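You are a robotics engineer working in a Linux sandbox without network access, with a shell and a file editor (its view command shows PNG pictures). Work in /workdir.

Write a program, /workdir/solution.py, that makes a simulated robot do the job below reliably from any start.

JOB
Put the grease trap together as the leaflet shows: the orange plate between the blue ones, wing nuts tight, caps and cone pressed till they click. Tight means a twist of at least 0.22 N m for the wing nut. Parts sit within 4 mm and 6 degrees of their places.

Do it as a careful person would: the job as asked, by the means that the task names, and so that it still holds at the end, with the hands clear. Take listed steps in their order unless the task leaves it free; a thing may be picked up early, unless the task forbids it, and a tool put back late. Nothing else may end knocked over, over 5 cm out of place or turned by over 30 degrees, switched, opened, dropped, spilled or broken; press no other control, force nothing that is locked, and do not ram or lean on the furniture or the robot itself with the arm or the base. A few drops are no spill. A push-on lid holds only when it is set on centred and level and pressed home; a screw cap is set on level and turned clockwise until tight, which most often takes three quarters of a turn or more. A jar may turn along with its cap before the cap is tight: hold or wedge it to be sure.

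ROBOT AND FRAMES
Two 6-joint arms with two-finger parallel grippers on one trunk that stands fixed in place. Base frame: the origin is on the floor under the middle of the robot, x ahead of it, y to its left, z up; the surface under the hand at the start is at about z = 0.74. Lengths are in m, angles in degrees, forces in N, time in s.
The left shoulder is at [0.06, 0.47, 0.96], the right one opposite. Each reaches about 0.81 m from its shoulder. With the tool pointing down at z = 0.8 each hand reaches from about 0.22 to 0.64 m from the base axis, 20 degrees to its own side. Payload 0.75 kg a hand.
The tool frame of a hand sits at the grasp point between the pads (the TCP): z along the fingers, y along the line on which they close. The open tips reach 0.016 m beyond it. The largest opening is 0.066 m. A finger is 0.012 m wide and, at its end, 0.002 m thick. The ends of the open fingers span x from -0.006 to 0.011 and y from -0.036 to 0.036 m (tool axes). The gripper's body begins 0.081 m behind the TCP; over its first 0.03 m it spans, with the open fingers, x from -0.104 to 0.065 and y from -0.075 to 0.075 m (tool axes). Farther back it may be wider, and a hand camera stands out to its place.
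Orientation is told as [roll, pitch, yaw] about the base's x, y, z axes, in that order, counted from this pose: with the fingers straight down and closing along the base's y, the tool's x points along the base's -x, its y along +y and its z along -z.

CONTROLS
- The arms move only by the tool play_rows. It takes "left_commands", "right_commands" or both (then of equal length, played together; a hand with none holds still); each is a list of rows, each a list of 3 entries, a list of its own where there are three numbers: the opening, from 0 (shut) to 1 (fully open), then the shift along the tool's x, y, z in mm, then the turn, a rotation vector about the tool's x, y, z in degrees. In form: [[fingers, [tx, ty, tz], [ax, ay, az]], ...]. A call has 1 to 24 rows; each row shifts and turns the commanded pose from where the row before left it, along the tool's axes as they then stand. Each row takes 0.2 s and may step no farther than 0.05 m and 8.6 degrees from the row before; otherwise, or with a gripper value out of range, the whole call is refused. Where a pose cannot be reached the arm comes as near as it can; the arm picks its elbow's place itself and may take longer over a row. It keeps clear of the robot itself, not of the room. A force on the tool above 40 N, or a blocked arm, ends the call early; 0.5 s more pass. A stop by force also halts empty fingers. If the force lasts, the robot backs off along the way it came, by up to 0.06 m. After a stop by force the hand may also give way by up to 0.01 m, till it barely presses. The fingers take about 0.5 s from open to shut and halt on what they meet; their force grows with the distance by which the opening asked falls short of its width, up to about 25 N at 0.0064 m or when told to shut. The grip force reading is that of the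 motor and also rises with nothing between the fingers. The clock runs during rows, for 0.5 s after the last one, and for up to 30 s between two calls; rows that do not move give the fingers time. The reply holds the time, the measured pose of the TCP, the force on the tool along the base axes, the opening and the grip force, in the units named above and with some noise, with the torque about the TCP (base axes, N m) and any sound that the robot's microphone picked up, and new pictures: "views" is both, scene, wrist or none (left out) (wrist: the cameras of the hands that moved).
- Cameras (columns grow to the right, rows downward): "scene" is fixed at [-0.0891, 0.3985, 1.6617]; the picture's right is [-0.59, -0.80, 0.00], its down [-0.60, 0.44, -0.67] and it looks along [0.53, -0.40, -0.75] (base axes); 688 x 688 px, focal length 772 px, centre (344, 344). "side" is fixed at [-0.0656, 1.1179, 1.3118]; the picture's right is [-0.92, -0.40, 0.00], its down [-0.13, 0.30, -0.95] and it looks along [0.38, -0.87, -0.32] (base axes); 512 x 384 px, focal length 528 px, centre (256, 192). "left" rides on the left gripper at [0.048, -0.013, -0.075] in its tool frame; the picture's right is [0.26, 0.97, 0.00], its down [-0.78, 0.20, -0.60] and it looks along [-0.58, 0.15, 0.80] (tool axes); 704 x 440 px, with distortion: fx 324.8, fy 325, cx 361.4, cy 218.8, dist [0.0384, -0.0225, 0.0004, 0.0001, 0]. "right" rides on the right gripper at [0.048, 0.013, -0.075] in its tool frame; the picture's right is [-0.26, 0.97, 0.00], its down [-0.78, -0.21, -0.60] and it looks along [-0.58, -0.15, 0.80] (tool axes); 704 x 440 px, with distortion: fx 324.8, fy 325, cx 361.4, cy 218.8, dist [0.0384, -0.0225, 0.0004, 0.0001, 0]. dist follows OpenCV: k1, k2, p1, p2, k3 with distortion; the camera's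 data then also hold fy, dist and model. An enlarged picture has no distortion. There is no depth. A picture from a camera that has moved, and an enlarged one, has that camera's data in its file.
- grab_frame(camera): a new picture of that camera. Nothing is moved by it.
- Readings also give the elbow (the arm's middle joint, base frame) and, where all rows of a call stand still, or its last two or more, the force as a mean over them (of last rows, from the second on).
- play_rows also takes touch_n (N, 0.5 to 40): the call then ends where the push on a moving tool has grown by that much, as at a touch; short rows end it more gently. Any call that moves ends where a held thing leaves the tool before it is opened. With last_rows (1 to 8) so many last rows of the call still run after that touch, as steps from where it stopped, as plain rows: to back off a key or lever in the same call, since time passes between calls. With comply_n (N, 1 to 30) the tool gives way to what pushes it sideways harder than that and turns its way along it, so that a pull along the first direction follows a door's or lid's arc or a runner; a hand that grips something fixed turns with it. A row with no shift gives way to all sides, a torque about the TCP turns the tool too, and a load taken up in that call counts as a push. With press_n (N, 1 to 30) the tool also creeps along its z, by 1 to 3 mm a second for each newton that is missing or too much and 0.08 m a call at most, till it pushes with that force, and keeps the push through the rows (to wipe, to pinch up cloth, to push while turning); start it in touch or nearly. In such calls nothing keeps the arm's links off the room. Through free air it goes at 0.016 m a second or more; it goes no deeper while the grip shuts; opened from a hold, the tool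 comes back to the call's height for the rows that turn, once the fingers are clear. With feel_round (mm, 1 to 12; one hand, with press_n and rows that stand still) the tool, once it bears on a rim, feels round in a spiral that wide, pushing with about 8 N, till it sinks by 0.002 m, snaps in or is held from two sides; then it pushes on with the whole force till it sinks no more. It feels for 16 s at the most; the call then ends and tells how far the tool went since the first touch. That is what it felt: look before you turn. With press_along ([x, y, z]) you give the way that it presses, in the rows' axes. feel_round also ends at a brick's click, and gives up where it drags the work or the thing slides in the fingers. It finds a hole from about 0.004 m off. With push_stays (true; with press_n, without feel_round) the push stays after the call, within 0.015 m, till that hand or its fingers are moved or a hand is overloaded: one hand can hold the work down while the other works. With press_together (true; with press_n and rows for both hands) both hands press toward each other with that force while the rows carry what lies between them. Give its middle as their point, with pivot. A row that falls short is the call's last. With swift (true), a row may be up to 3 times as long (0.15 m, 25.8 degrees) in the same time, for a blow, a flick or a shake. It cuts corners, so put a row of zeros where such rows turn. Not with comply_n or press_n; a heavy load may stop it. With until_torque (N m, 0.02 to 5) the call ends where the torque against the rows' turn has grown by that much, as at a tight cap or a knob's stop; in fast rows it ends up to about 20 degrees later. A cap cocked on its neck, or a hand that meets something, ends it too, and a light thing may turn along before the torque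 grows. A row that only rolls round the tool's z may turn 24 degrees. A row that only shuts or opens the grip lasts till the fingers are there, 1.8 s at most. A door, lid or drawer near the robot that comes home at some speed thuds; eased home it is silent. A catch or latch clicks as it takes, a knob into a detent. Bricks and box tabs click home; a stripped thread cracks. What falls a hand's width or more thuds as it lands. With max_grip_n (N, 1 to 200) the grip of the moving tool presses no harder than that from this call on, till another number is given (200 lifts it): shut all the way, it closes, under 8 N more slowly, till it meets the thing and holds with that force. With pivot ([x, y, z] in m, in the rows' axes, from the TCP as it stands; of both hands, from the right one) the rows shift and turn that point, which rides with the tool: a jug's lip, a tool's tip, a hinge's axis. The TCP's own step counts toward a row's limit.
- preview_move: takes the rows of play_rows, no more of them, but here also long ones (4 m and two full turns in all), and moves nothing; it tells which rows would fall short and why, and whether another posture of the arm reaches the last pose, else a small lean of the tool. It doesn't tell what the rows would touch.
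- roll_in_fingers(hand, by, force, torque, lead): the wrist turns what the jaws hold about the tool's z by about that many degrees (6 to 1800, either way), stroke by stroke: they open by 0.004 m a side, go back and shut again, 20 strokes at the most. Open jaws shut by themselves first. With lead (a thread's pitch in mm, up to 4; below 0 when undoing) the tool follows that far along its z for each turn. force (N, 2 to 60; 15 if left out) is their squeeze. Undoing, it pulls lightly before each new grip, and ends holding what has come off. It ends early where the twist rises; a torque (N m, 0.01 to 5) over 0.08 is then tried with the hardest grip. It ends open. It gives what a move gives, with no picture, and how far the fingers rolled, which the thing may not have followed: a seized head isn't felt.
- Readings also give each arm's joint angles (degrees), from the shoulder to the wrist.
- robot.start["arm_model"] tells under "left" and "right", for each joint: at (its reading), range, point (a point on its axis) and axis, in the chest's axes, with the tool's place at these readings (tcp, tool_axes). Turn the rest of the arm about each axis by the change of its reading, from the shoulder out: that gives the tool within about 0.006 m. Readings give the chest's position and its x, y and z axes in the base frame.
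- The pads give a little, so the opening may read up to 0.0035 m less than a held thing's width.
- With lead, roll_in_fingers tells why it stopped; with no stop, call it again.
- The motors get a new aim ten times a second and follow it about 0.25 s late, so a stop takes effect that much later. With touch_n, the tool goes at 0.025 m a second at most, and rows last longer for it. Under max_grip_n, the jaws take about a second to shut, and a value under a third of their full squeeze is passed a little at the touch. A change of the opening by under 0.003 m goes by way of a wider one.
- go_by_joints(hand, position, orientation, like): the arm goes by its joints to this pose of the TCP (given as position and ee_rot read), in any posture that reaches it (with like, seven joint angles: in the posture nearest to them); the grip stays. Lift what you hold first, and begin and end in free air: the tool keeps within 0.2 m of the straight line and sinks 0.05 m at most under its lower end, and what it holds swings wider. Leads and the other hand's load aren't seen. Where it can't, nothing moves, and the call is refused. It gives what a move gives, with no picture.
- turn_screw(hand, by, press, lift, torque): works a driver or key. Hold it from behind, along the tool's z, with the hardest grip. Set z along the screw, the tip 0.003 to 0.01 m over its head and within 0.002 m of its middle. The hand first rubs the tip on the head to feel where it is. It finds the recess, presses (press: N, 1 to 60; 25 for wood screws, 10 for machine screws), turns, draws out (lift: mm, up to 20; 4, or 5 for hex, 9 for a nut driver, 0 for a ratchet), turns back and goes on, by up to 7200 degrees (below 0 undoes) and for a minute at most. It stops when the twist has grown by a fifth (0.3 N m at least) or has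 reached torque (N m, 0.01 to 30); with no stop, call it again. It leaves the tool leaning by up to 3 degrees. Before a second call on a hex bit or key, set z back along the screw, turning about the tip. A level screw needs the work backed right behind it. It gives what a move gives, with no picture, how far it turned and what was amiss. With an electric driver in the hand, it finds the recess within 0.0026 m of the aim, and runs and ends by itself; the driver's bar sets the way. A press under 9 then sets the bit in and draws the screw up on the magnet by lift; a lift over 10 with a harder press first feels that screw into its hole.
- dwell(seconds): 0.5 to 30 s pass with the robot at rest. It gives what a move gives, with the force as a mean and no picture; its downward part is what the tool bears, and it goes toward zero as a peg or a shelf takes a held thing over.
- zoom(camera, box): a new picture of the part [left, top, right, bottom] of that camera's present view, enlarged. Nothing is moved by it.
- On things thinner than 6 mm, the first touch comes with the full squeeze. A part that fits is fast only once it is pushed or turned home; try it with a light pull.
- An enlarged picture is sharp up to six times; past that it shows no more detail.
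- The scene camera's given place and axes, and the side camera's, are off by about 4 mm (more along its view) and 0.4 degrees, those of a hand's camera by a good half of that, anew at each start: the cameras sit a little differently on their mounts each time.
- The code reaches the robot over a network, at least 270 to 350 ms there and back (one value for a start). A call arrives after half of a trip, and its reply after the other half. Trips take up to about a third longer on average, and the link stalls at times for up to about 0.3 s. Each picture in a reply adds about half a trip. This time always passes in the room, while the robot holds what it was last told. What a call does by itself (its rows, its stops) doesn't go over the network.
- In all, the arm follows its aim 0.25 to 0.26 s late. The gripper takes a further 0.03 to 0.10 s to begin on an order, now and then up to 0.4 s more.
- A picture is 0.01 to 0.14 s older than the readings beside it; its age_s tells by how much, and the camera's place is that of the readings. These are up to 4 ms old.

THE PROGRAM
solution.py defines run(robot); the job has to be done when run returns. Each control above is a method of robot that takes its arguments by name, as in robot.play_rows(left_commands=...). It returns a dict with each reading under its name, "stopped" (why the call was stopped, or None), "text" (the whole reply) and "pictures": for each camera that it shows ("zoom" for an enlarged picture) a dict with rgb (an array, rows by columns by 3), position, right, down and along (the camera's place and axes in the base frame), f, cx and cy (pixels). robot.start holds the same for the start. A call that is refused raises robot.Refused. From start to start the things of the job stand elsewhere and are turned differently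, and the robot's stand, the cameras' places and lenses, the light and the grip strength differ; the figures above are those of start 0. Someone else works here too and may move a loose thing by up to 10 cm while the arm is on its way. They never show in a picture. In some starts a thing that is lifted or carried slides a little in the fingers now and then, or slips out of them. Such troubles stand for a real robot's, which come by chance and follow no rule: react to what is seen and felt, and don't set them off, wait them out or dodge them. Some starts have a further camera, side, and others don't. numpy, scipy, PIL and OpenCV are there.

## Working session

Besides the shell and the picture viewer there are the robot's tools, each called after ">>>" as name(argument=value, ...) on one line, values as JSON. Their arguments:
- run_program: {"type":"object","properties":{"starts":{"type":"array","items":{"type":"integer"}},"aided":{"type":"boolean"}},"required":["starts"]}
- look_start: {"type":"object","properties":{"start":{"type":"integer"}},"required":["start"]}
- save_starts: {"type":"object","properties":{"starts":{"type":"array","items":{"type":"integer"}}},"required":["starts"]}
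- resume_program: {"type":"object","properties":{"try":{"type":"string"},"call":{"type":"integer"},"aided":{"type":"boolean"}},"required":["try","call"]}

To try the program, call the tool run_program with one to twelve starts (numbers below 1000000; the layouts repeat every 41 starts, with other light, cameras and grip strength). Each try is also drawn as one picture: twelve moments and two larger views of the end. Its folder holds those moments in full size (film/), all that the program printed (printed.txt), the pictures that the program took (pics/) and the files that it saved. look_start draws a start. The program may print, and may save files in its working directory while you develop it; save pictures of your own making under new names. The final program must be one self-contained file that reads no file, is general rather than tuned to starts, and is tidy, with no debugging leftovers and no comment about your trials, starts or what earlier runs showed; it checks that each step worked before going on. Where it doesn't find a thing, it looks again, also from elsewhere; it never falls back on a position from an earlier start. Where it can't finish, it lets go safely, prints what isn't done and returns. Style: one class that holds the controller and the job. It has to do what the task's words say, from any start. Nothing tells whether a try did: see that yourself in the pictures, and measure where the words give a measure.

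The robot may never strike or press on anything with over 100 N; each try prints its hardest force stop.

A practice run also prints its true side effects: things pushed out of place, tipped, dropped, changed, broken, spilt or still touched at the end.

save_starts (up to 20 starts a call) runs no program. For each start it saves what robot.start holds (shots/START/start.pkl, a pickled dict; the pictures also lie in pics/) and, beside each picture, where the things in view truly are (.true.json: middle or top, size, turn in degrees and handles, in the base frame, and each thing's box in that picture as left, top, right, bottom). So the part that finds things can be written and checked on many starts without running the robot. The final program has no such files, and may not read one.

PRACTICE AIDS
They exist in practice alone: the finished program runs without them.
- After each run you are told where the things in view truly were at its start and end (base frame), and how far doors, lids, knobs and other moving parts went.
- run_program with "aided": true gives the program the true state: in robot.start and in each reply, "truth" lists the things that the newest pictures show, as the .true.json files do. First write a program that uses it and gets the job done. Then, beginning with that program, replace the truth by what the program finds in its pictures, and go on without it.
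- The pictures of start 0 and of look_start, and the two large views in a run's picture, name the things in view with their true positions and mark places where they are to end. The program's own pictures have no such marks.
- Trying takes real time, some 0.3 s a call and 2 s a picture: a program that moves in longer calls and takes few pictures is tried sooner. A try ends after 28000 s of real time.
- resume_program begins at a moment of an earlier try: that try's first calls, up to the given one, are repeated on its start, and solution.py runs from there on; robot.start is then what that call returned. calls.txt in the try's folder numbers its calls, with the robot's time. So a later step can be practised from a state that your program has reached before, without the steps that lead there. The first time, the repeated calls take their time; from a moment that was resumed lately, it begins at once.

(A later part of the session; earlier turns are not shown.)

View /workdir/tmp/m.png

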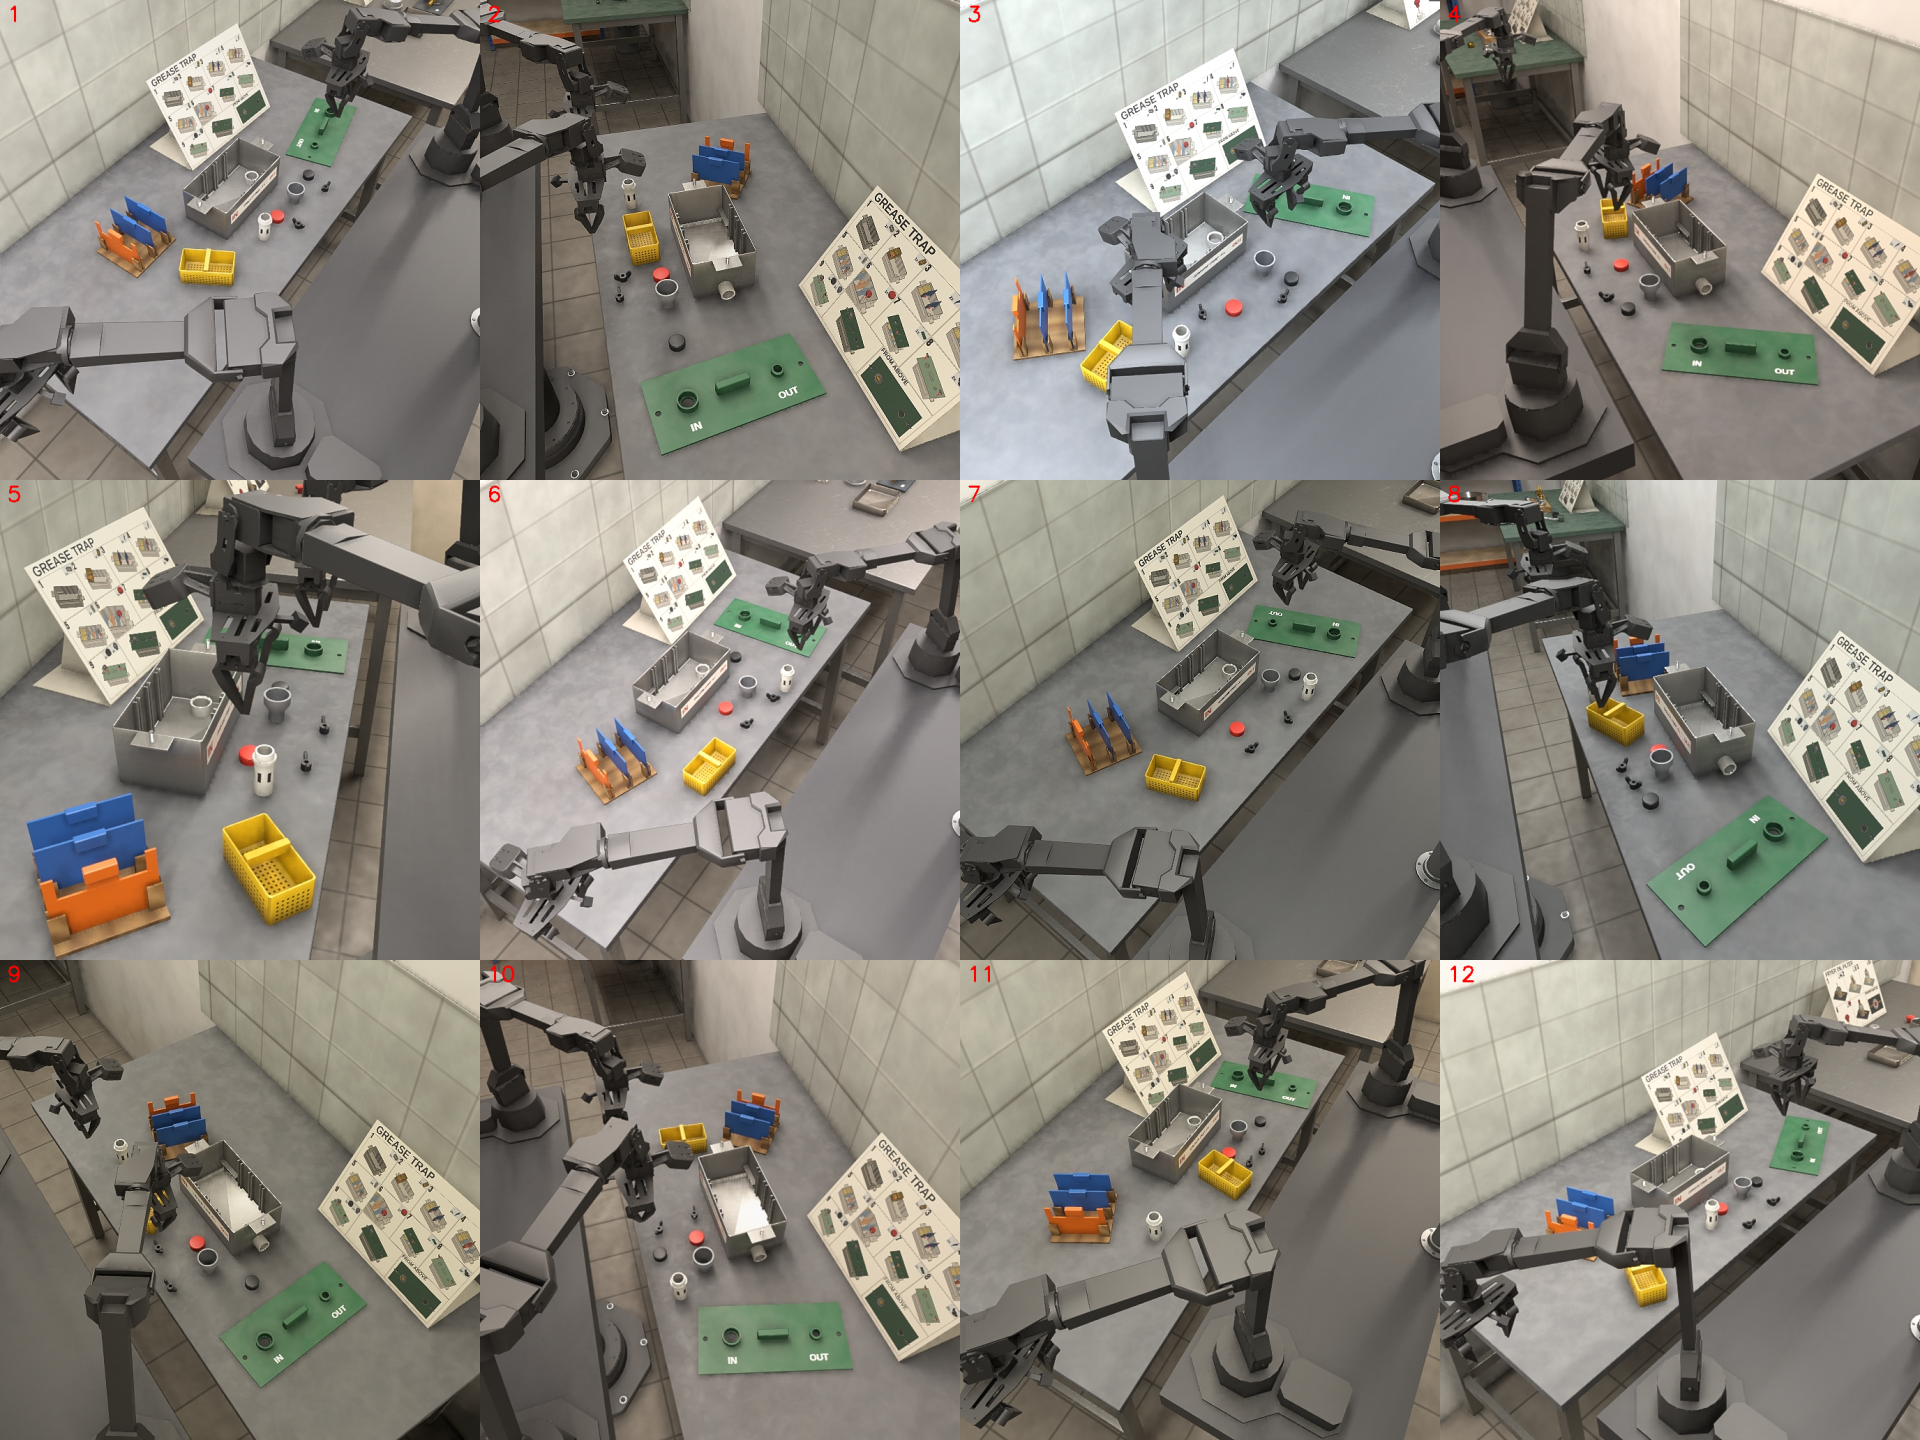

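>>> look_start(start=1)

```text
clock: 0.0
left_position: [0.3399, 0.7017, 1.0684]
left_ee_rot: [-0.9, 1.4, 0.2]
left_wrist_force: [0.0, 0.3, -1.0]
left_torque: [-0.01, -0.05, 0.01]
left_opening: 0.0662
left_grasp_force: 0.2
left_joint angles: [-39.5, 2.0, 0.0, 86.1, -0.2, 93.7, -39.3]
left_elbow: [0.1139, 0.5127, 1.2574]
right_position: [0.3027, -0.1824, 1.1011]
right_ee_rot: [-0.7, 0.5, 0.2]
right_wrist_force: [0.9, 0.0, 0.2]
right_torque: [-0.05, 0.0, 0.01]
right_opening: 0.066
right_grasp_force: 0.0
right_joint angles: [49.9, 4.4, 0.0, 76.7, 0.0, 99.7, 49.6]
right_elbow: [0.1148, -0.4039, 1.2511]
chest position: [0.0002, -0.0001, 0.96]
chest axes: [[1.0, 0.0004, 0.0], [-0.0004, 1.0, 0.0], [0.0, 0.0, 1.0]]
pictures: runs/004_start1/pics/000_scene.png, runs/004_start1/pics/000_right.png, runs/004_start1/pics/000_left.png, runs/004_start1/pics/000_side.png
```

View /workdir/runs/004_start1/pics/000_scene.png

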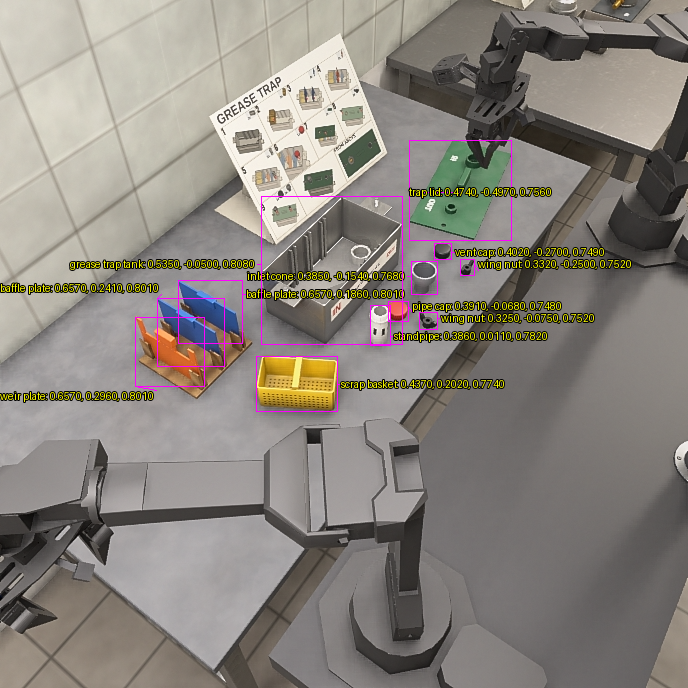

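```bash
cd /workdir; cat > solution.py <<'E'
import numpy as np, cv2, time
def run(robot):
    t=time.time()
    def z(cam,box,name):
        r=robot.zoom(camera=cam,box=box)
        p=r['pictures']['zoom']
        print(name,{k:(v if k!='rgb' else v.shape) for k,v in p.items()}, r['text'], time.time()-t)
        cv2.imwrite(name+'.png',p['rgb'][:,:,::-1])
    z('scene',[200,30,390,250],'leaf')
    z('scene',[205,70,305,170],'leafa')
    z('scene',[280,35,380,135],'leafb')
    z('scene',[230,140,330,240],'leafc')
    z('scene',[295,105,395,205],'leafd')
    z('scene',[255,190,415,350],'tank')
    z('scene',[125,265,265,405],'rack')
    z('scene',[355,230,495,370],'small')
    z('scene',[390,120,530,260],'lid')
    z('scene',[245,335,345,435],'basket')
E
```

```text
(no output)
```

>>> run_program(starts=[1], aided=true)

```text
start 1: the program ran to its end; ended at 6 s after 10 calls; force stops 0; side effects: none; picture: runs/005_start1/film.png
truly, at the start (base frame, m): baffle plate middle [0.657, 0.241, 0.801], turned -90.0 degrees; weir plate middle [0.657, 0.296, 0.801], turned -90.0 degrees; baffle plate middle [0.657, 0.186, 0.801], turned -90.0 degrees; scrap basket middle [0.437, 0.202, 0.774], turned 120.0 degrees; standpipe middle [0.386, 0.011, 0.782], turned 63.0 degrees; trap lid middle [0.474, -0.497, 0.756], turned 102.0 degrees; pipe cap middle [0.391, -0.068, 0.748], turned 117.0 degrees; wing nut middle [0.325, -0.075, 0.752], turned 171.0 degrees; wing nut middle [0.332, -0.25, 0.752], turned -97.0 degrees; inlet cone middle [0.385, -0.154, 0.768], turned 98.0 degrees; vent cap middle [0.402, -0.27, 0.749], turned -143.0 degrees; grease trap tank middle [0.535, -0.05, 0.808], turned -90.0 degrees
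truly, at the end (base frame, m): baffle plate middle [0.657, 0.241, 0.801], turned -90.0 degrees; weir plate middle [0.657, 0.296, 0.801], turned -90.0 degrees; baffle plate middle [0.657, 0.186, 0.801], turned -90.0 degrees; scrap basket middle [0.437, 0.202, 0.774], turned 120.0 degrees; standpipe middle [0.386, 0.011, 0.782], turned 63.0 degrees; trap lid middle [0.474, -0.497, 0.756], turned 102.0 degrees; pipe cap middle [0.391, -0.068, 0.748], turned 117.0 degrees; wing nut middle [0.325, -0.075, 0.752], turned 171.0 degrees; wing nut middle [0.332, -0.25, 0.752], turned -97.0 degrees; inlet cone middle [0.385, -0.154, 0.768], turned 98.0 degrees; vent cap middle [0.402, -0.27, 0.749], turned -143.0 degrees; grease trap tank middle [0.535, -0.05, 0.808], turned -90.0 degrees
'along': array([ 0.3571, -0.513 , -0.7806]), 'f': 4628.3, 'cx': 440.3, 'cy': 2125.9, 'age_s': 0.03, 'rgb': (688, 688, 3)} 6.88 times; it has an f, cx and cy of its own 5.089338064193726
leafc {'position': array([-0.0249,  0.726 ,  1.7733]), 'right': array([-0.8207, -0.5713,  0.    ]), 'down': array([-0.446 ,  0.6406, -0.625 ]), 'along': array([ 0.3571, -0.513 , -0.7806]), 'f': 4628.3, 'cx': 784.3, 'cy': 1403.5, 'age_s': 0.019, 'rgb': (688, 688, 3)} 6.88 times; it has an f, cx and cy of its own 6.78705620765686
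leafd {'position': array([-0.0249,  0.726 ,  1.7733]), 'right': array([-0.8207, -0.5713,  0.    ]), 'down': array([-0.446 ,  0.6406, -0.625 ]), 'along': array([ 0.3571, -0.513 , -0.7806]), 'f': 4628.3, 'cx': 337.1, 'cy': 1644.3, 'age_s': 0.022, 'rgb': (688, 688, 3)} 6.88 times; it has an f, cx and cy of its own 8.811324834823608
tank {'position': array([-0.0249,  0.726 ,  1.7733]), 'right': array([-0.8207, -0.5713,  0.    ]), 'down': array([-0.446 ,  0.6406, -0.625 ]), 'along': array([ 0.3571, -0.513 , -0.7806]), 'f': 2892.7, 'cx': 382.7, 'cy': 662.2, 'age_s': 0.045, 'rgb': (688, 688, 3)} 4.30 times; it has an f, cx and cy of its own 11.288583517074585
rack {'position': array([-0.0249,  0.726 ,  1.7733]), 'right': array([-0.8207, -0.5713,  0.    ]), 'down': array([-0.446 ,  0.6406, -0.625 ]), 'along': array([ 0.3571, -0.513 , -0.7806]), 'f': 3305.9, 'cx': 1076.2, 'cy': 388.2, 'age_s': 0.022, 'rgb': (688, 688, 3)} 4.91 times; it has an f, cx and cy of its own 13.687000274658203
small {'position': array([-0.0249,  0.726 ,  1.7733]), 'right': array([-0.8207, -0.5713,  0.    ]), 'down': array([-0.446 ,  0.6406, -0.625 ]), 'along': array([ 0.3571, -0.513 , -0.7806]), 'f': 3305.9, 'cx': -54.1, 'cy': 560.2, 'age_s': 0.025, 'rgb': (688, 688, 3)} 4.91 times; it has an f, cx and cy of its own 15.368936777114868
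lid {'position': array([-0.0249,  0.726 ,  1.7733]), 'right': array([-0.8207, -0.5713,  0.    ]), 'down': array([-0.446 ,  0.6406, -0.625 ]), 'along': array([ 0.3571, -0.513 , -0.7806]), 'f': 3305.9, 'cx': -226.1, 'cy': 1100.8, 'age_s': 0.018, 'rgb': (688, 688, 3)} 4.91 times; it has an f, cx and cy of its own 17.32056999206543
basket {'position': array([-0.0249,  0.726 ,  1.7733]), 'right': array([-0.8207, -0.5713,  0.    ]), 'down': array([-0.446 ,  0.6406, -0.625 ]), 'along': array([ 0.3571, -0.513 , -0.7806]), 'f': 4628.3, 'cx': 681.1, 'cy': 61.9, 'age_s': 0.027, 'rgb': (688, 688, 3)} 6.88 times; it has an f, cx and cy of its own 19.293060064315796
```

```bash
cd /workdir; ls runs/005_start1 runs/005_start1/*/; cat runs/005_start1/calls.txt; cat > tmp/mm.py <<'E'
import sys, cv2, numpy as np
# usage: mm.py out cols files...
out=sys.argv[1]; cols=int(sys.argv[2]); ims=[cv2.imread(f) for f in sys.argv[3:]]
h=max(i.shape[0] for i in ims); w=max(i.shape[1] for i in ims)
rows=(len(ims)+cols-1)//cols
M=np.zeros((rows*h,cols*w,3),np.uint8)
for k,(i,f) in enumerate(zip(ims,sys.argv[3:])):
    r,c=divmod(k,cols); M[r*h:r*h+i.shape[0],c*w:c*w+i.shape[1]]=i
    cv2.putText(M,f.split('/')[-1],(c*w+4,r*h+16),0,0.55,(0,255,255),1)
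if M.shape[1]>2100:
    s=2100/M.shape[1]; M=cv2.resize(M,None,fx=s,fy=s,interpolation=cv2.INTER_AREA)
cv2.imwrite(out,M)
E
cd runs/005_start1; python3 ../../tmp/mm.py ../../tmp/m.png 2 leafa.png leafb.png leafc.png leafd.png;  python3 ../../tmp/mm.py ../../tmp/m2.png 3 tank.png rack.png small.png lid.png basket.png leaf.png
```

```text
runs/005_start1:
basket.png
calls.txt
film
film.png
leaf.png
leafa.png
leafb.png
leafc.png
leafd.png
lid.png
pics
printed.txt
rack.png
small.png
solution.py
tank.png

runs/005_start1/film/:
00_0s.png
01_0s.png
02_0s.png
03_6s.png
04_6s.png
05_6s.png
06_6s.png
07_6s.png
08_6s.png
09_6s.png
10_6s.png
11_6s.png

runs/005_start1/pics/:
000_left.json
000_left.png
000_right.json
000_right.png
000_scene.json
000_scene.png
000_side.json
000_side.png
001_zoom.json
001_zoom.png
002_zoom.json
002_zoom.png
003_zoom.json
003_zoom.png
004_zoom.json
004_zoom.png
005_zoom.json
005_zoom.png
006_zoom.json
006_zoom.png
007_zoom.json
007_zoom.png
008_zoom.json
008_zoom.png
009_zoom.json
009_zoom.png
010_zoom.json
010_zoom.png
1 0.3 s zoom
2 0.8 s zoom
3 1.4 s zoom
4 1.9 s zoom
5 2.5 s zoom
6 3.2 s zoom
7 3.8 s zoom
8 4.4 s zoom
9 5.0 s zoom
10 5.5 s zoom
```

View /workdir/tmp/m.png

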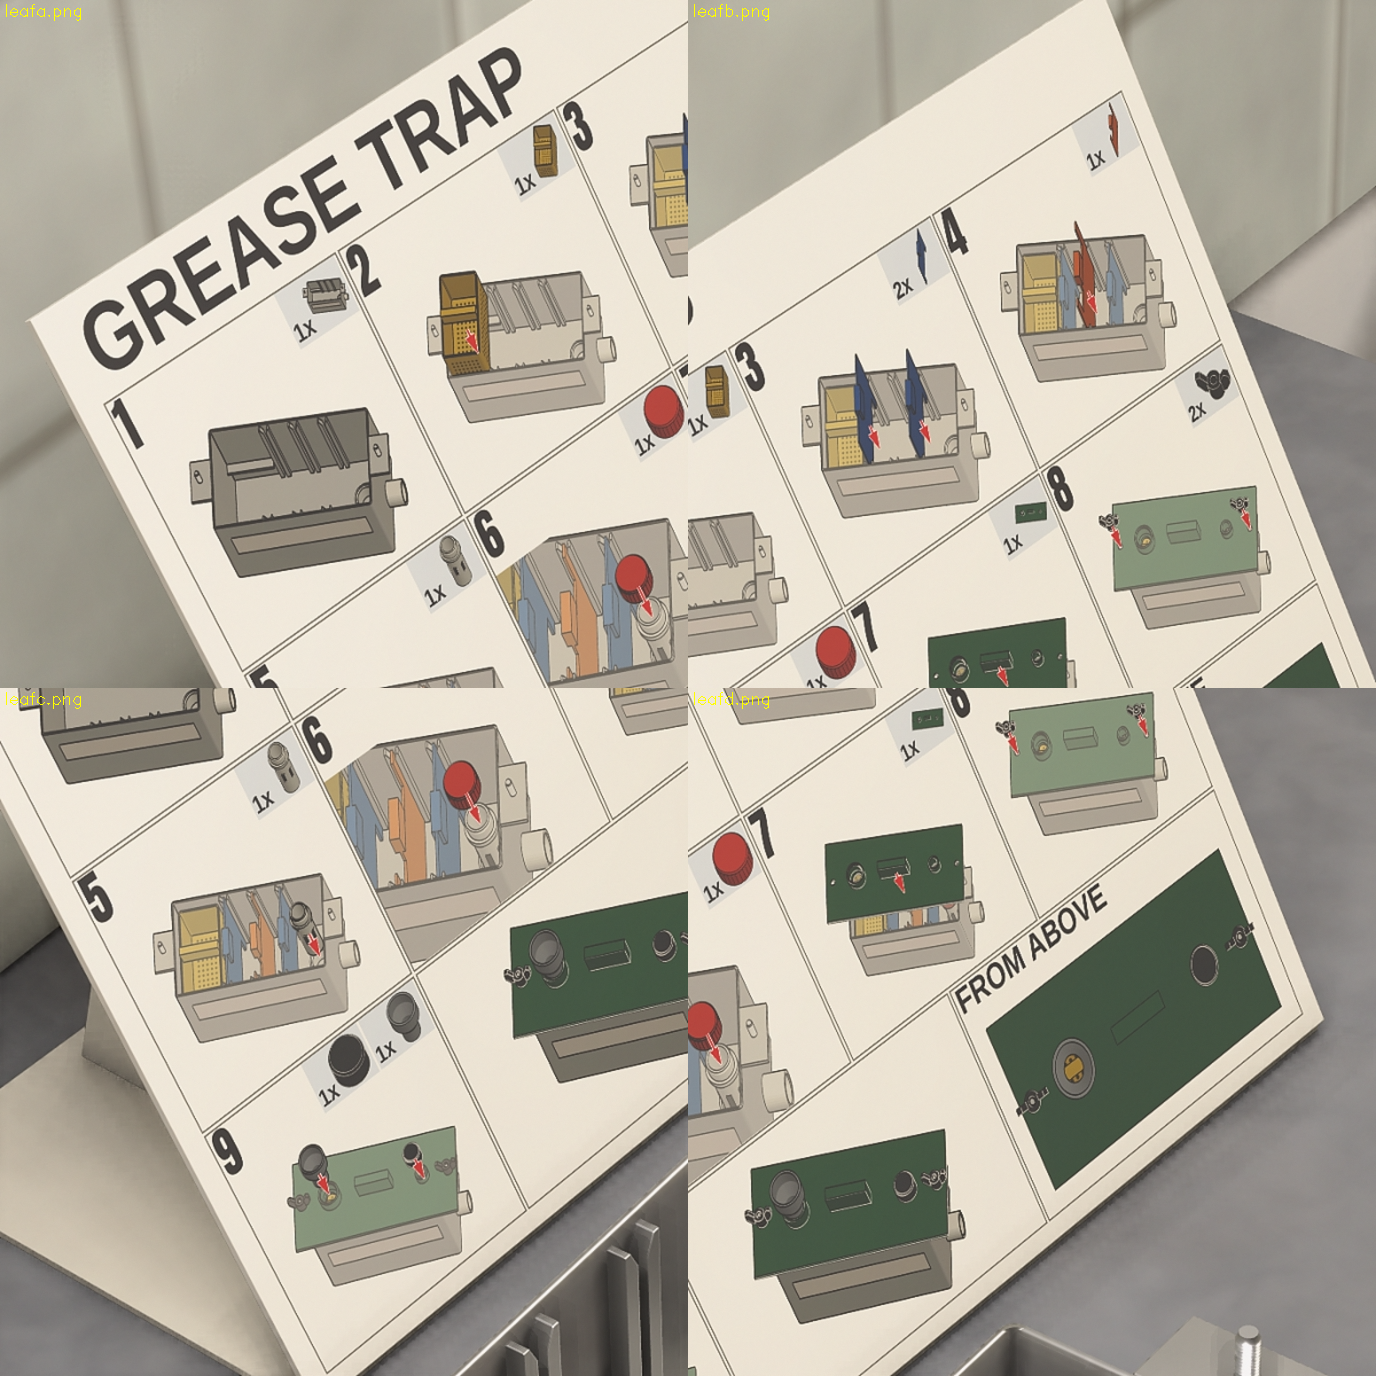

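View /workdir/tmp/m2.png

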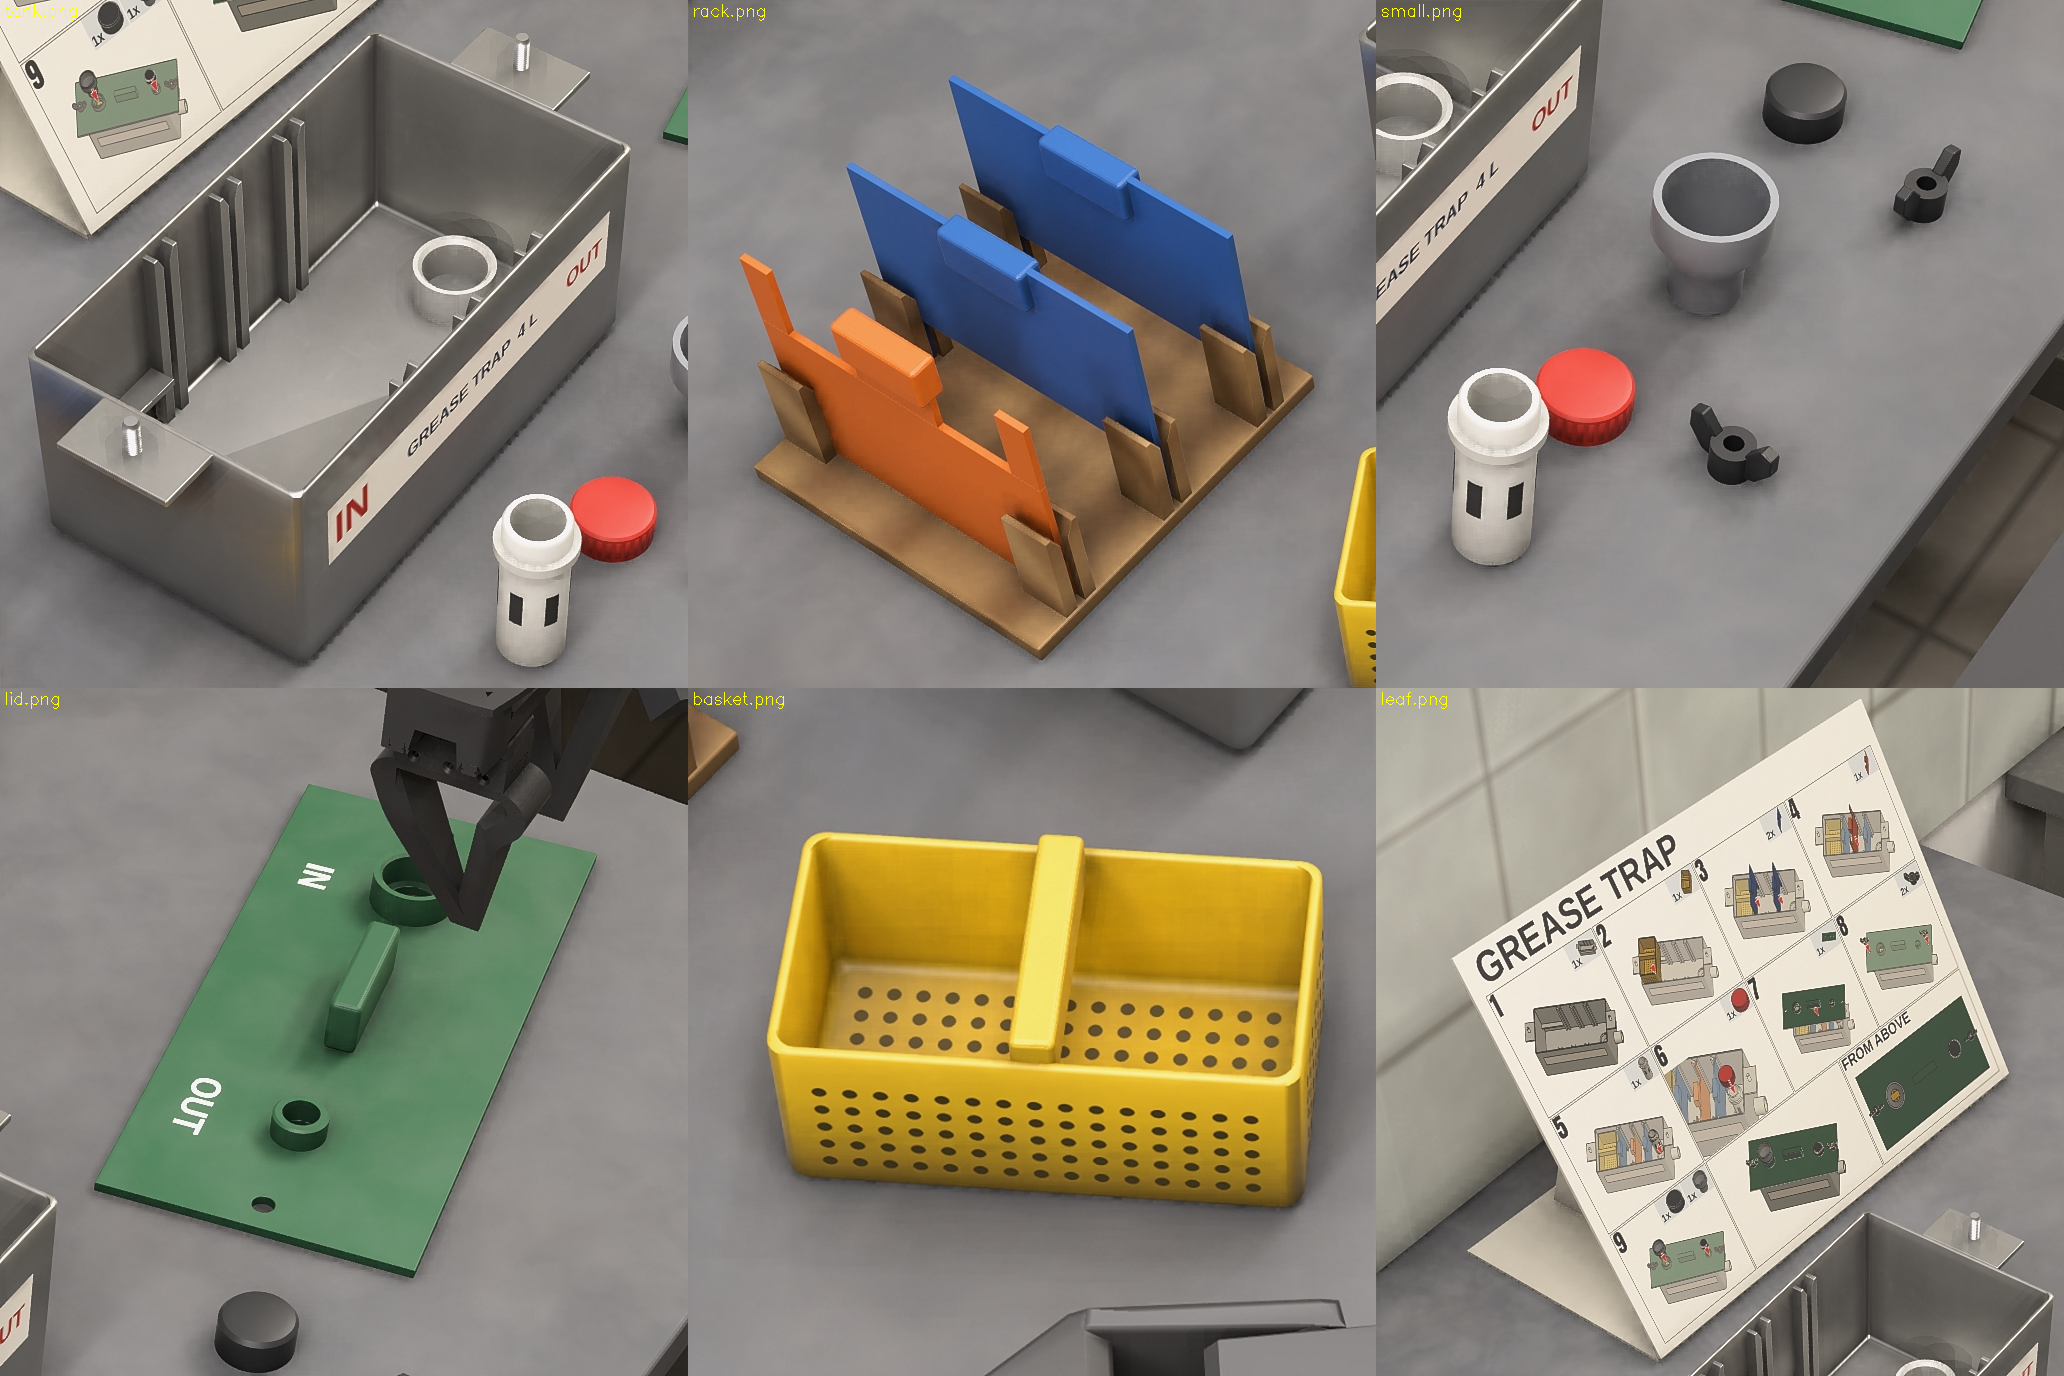

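```bash
mkdir -p /workdir/dev; cd /workdir; cat > dev/lab.py <<'E'
import numpy as np, cv2, time, pickle
from scipy.spatial.transform import Rotation as Rot
R0=np.diag([-1.,1,-1])
def ori(rpy): return Rot.from_euler('xyz',rpy,degrees=True).as_matrix()@R0
def rpy(R): return Rot.from_matrix(R@R0).as_euler('xyz',degrees=True)
class Lab:
    def __init__(s,robot):
        s.r=robot; s.last=robot.start; s.log=[]; s.t0=time.time()
        s.cmd={h:s.pose(h) for h in('left','right')}
        s.grip={'left':1.,'right':1.}
    def pose(s,h): return np.array(s.last[h+'_position']),ori(s.last[h+'_ee_rot'])
    def call(s,name,tag='',**k):
        r=getattr(s.r,name)(**k)
        if 'left_position' in r or 'right_position' in r: s.last={**s.last,**r}
        s.log.append((name,tag,k,r,{h:s.cmd[h] for h in s.cmd},{k:v for k,v in s.last.items() if k not in('pictures',)}))
        return r
    def rows(s,h,p,R,n=None,step=0.04):
        p0,Ra=s.cmd[h]
        rv=Rot.from_matrix(Ra.T@R).as_rotvec()
        n=n or int(max(1,np.ceil(np.linalg.norm(p-p0)/step),np.ceil(np.degrees(np.linalg.norm(rv))/8)))
        rows=[];Rc=Ra
        for i in range(n):
            rows.append([s.grip[h],list(Rc.T@(p-p0)/n*1000),list(np.degrees(rv)/n)])
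            Rc=Rc@Rot.from_rotvec(rv/n).as_matrix()
        return rows
    def go(s,h,p,R,n=None,step=0.04,still=0,**k):
        p=np.array(p,float)
        if np.shape(R)==(3,): R=ori(R)
        rows=s.rows(h,p,R,n,step)+[[s.grip[h],[0,0,0],[0,0,0]]]*still
        s.cmd[h]=(p,R)
        for i in range(0,len(rows),24):
            r=s.call('play_rows',**{h+'_commands':rows[i:i+24]},**k)
        q,Q=s.pose(h)
        print(f"{h} cmd {p.round(4)} {rpy(R).round(1)} err {((q-p)*1000).round(1)} {np.degrees(Rot.from_matrix(Q@R.T).as_rotvec()).round(1)} F {s.last[h+'_wrist_force']} T {s.last[h+'_torque']} op {s.last[h+'_opening']} stop {r['stopped']} t {r['clock']} rt {time.time()-s.t0:.1f}")
        return r
    def save(s):
        pickle.dump(s.log,open('log.pkl','wb'))
E
cat > solution.py <<'E'
import sys; sys.path.insert(0,'/workdir/dev')
from lab import *
def run(robot):
    L=Lab(robot)
    h='right'
    r=L.go(h,[0.40,-0.18,1.05],[0,0,0]); print(r['text']); print(r.keys())
    for i in range(2): L.go(h,[0.40,-0.18,1.05],[0,0,0])
    for i in range(6): L.go(h,[0.40+0.001*(i+1),-0.18,1.05],[0,0,0])
    for i in range(8): L.go(h,[0.406-0.001*(i+1),-0.18,1.05],[0,0,0])
    for i in range(6): L.go(h,[0.398,-0.18,1.05+0.002*(i+1)],[0,0,0])
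    for i in range(8): L.go(h,[0.398,-0.18,1.062-0.002*(i+1)],[0,0,0])
    for i in range(5): L.go(h,[0.398,-0.18,1.046],[0,0,0.5*(i+1)])
    for i in range(5): L.go(h,[0.398,-0.18,1.046],[0.5*(i+1),0,2.5])
    for p,o in [([0.45,-0.05,1.0],[0,0,0]),([0.5,-0.05,0.95],[0,25,0]),([0.5,-0.15,0.95],[0,0,60]),([0.53,-0.12,0.95],[-25,0,90]),([0.53,-0.05,0.93],[0,0,90]),([0.5,0.03,0.93],[0,0,0]),([0.5,-0.15,0.92],[0,0,0]),([0.5,-0.15,0.92],[0,25,0])]:
        L.go(h,p,o)
        r=L.call('grab_frame',camera=h)
        r=L.call('zoom',camera=h,box=[140,0,580,275])
    print(r['text'],r.keys(),{k:(v if k!='rgb' else v.shape) for k,v in r['pictures']['zoom'].items()})
    L.save()
E
```

```text
(no output)
```

>>> run_program(starts=[1], aided=true)

```text
start 1: the program ran to its end; ended at 69 s after 65 calls; force stops 0; side effects: none; picture: runs/006_start1/film.png
truly, at the start (base frame, m): baffle plate middle [0.657, 0.241, 0.801], turned -90.0 degrees; weir plate middle [0.657, 0.296, 0.801], turned -90.0 degrees; baffle plate middle [0.657, 0.186, 0.801], turned -90.0 degrees; scrap basket middle [0.437, 0.202, 0.774], turned 120.0 degrees; standpipe middle [0.386, 0.011, 0.782], turned 63.0 degrees; trap lid middle [0.474, -0.497, 0.756], turned 102.0 degrees; pipe cap middle [0.391, -0.068, 0.748], turned 117.0 degrees; wing nut middle [0.325, -0.075, 0.752], turned 171.0 degrees; wing nut middle [0.332, -0.25, 0.752], turned -97.0 degrees; inlet cone middle [0.385, -0.154, 0.768], turned 98.0 degrees; vent cap middle [0.402, -0.27, 0.749], turned -143.0 degrees; grease trap tank middle [0.535, -0.05, 0.808], turned -90.0 degrees
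truly, at the end (base frame, m): baffle plate middle [0.657, 0.241, 0.801], turned -90.0 degrees; weir plate middle [0.657, 0.296, 0.801], turned -90.0 degrees; baffle plate middle [0.657, 0.186, 0.801], turned -90.0 degrees; scrap basket middle [0.437, 0.202, 0.774], turned 120.0 degrees; standpipe middle [0.386, 0.011, 0.782], turned 63.0 degrees; trap lid middle [0.474, -0.497, 0.756], turned 102.0 degrees; pipe cap middle [0.391, -0.068, 0.748], turned 117.0 degrees; wing nut middle [0.325, -0.075, 0.752], turned 171.0 degrees; wing nut middle [0.332, -0.25, 0.752], turned -97.0 degrees; inlet cone middle [0.385, -0.154, 0.768], turned 98.0 degrees; vent cap middle [0.402, -0.27, 0.749], turned -143.0 degrees; grease trap tank middle [0.535, -0.05, 0.808], turned -90.0 degrees; grease trap leaflet middle [0.799, -0.296, 0.873], turned -93.0 degrees
t cmd [ 0.398 -0.18   1.046] [0.5 0.  2.5] err [ 2.1  1.8 -4.7] [-0.4  0.5  0.1] F [8.5, 7.7, 4.0] T [-0.24, 0.09, -0.03] op 0.066 stop None t 40.1 rt 51.1
right cmd [ 0.398 -0.18   1.046] [1.  0.  2.5] err [ 1.2  1.9 -6.5] [-0.8  0.5  0.1] F [9.2, 8.6, 3.3] T [-0.17, 0.09, 0.01] op 0.066 stop None t 41.1 rt 52.1
right cmd [ 0.398 -0.18   1.046] [1.5 0.  2.5] err [ 1.3  2.2 -6.4] [-0.7  0.8  0.2] F [10.6, 8.4, 2.6] T [-0.21, 0.08, -0.02] op 0.066 stop None t 42.2 rt 53.1
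right cmd [ 0.398 -0.18   1.046] [2.  0.  2.5] err [ 1.8  1.9 -5. ] [-0.3  0.7  0.1] F [9.7, 8.7, 3.0] T [-0.25, 0.05, 0.02] op 0.066 stop None t 43.3 rt 54.1
right cmd [ 0.398 -0.18   1.046] [2.5 0.  2.5] err [ 0.8  1.7 -5.7] [-0.6  0.7  0.1] F [10.0, 8.5, 4.0] T [-0.2, 0.08, -0.01] op 0.066 stop None t 44.4 rt 55.5
right cmd [ 0.45 -0.05  1.  ] [0. 0. 0.] err [ -6.7 -20.3   8.2] [ 0.7 -0.1  0.4] F [-6.6, -7.4, -2.8] T [0.16, -0.04, 0.06] op 0.066 stop None t 46.1 rt 57.0
right cmd [ 0.5  -0.05  0.95] [ 0. 25.  0.] err [-56.9 -20.   45. ] [ -0.2 -23.9   0.6] F [-0.8, -1.2, -3.1] T [0.04, -0.19, -0.07] op 0.066 stop None t 48.1 rt 62.0
right cmd [ 0.5  -0.15  0.95] [ 0.  0. 60.] err [-57.6 -17.3  48.9] [  0.2 -23.6  -0. ] F [7.5, 7.6, 0.7] T [0.01, 0.16, -0.08] op 0.066 stop None t 51.9 rt 67.6
right cmd [ 0.53 -0.12  0.95] [-25.   0.  90.] err [-59.  -20.   66.8] [  0.6 -24.2  -0.1] F [2.7, 3.5, 1.4] T [-0.04, 0.11, -0.15] op 0.066 stop None t 54.8 rt 73.3
right cmd [ 0.53 -0.05  0.93] [ 0.  0. 90.] err [-54.8 -18.9  71. ] [  0.4 -24.7   0.3] F [-8.2, -9.9, -4.1] T [0.0, -0.09, 0.0] op 0.066 stop None t 57.5 rt 79.8
right cmd [0.5  0.03 0.93] [0. 0. 0.] err [-49.8 -20.8  58.7] [  0.5 -24.5   0.6] F [-4.1, -7.1, -0.6] T [0.19, -0.08, 0.07] op 0.066 stop None t 61.8 rt 87.7
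right cmd [ 0.5  -0.15  0.92] [0. 0. 0.] err [-43.1 -18.9  50.2] [ -0.1 -24.    0.2] F [8.5, 6.5, 0.0] T [-0.12, -0.01, -0.03] op 0.066 stop None t 64.9 rt 94.1
right cmd [ 0.5  -0.15  0.92] [ 0. 25.  0.] err [-45.3 -20.7  58.9] [  0.7 -24.9   0.3] F [-8.6, -6.2, -2.8] T [-0.01, -0.13, -0.03] op 0.066 stop None t 67.6 rt 99.7
1.62 times; it has an f, cx and cy of its own dict_keys(['stopped', 'text', '1.62 times; it has an f, cx and cy of its own', 'truth', 'pictures']) {'position': array([ 0.4064, -0.1581,  1.0541]), 'right': array([0.2481, 0.9687, 0.0082]), 'down': array([ 0.7807, -0.2049,  0.5904]), 'along': array([ 0.5736, -0.1401, -0.8072]), 'f': 526.6, 'cx': 354.1, 'cy': 350.4, 'age_s': 0.03, 'rgb': (442, 704, 3)}
```

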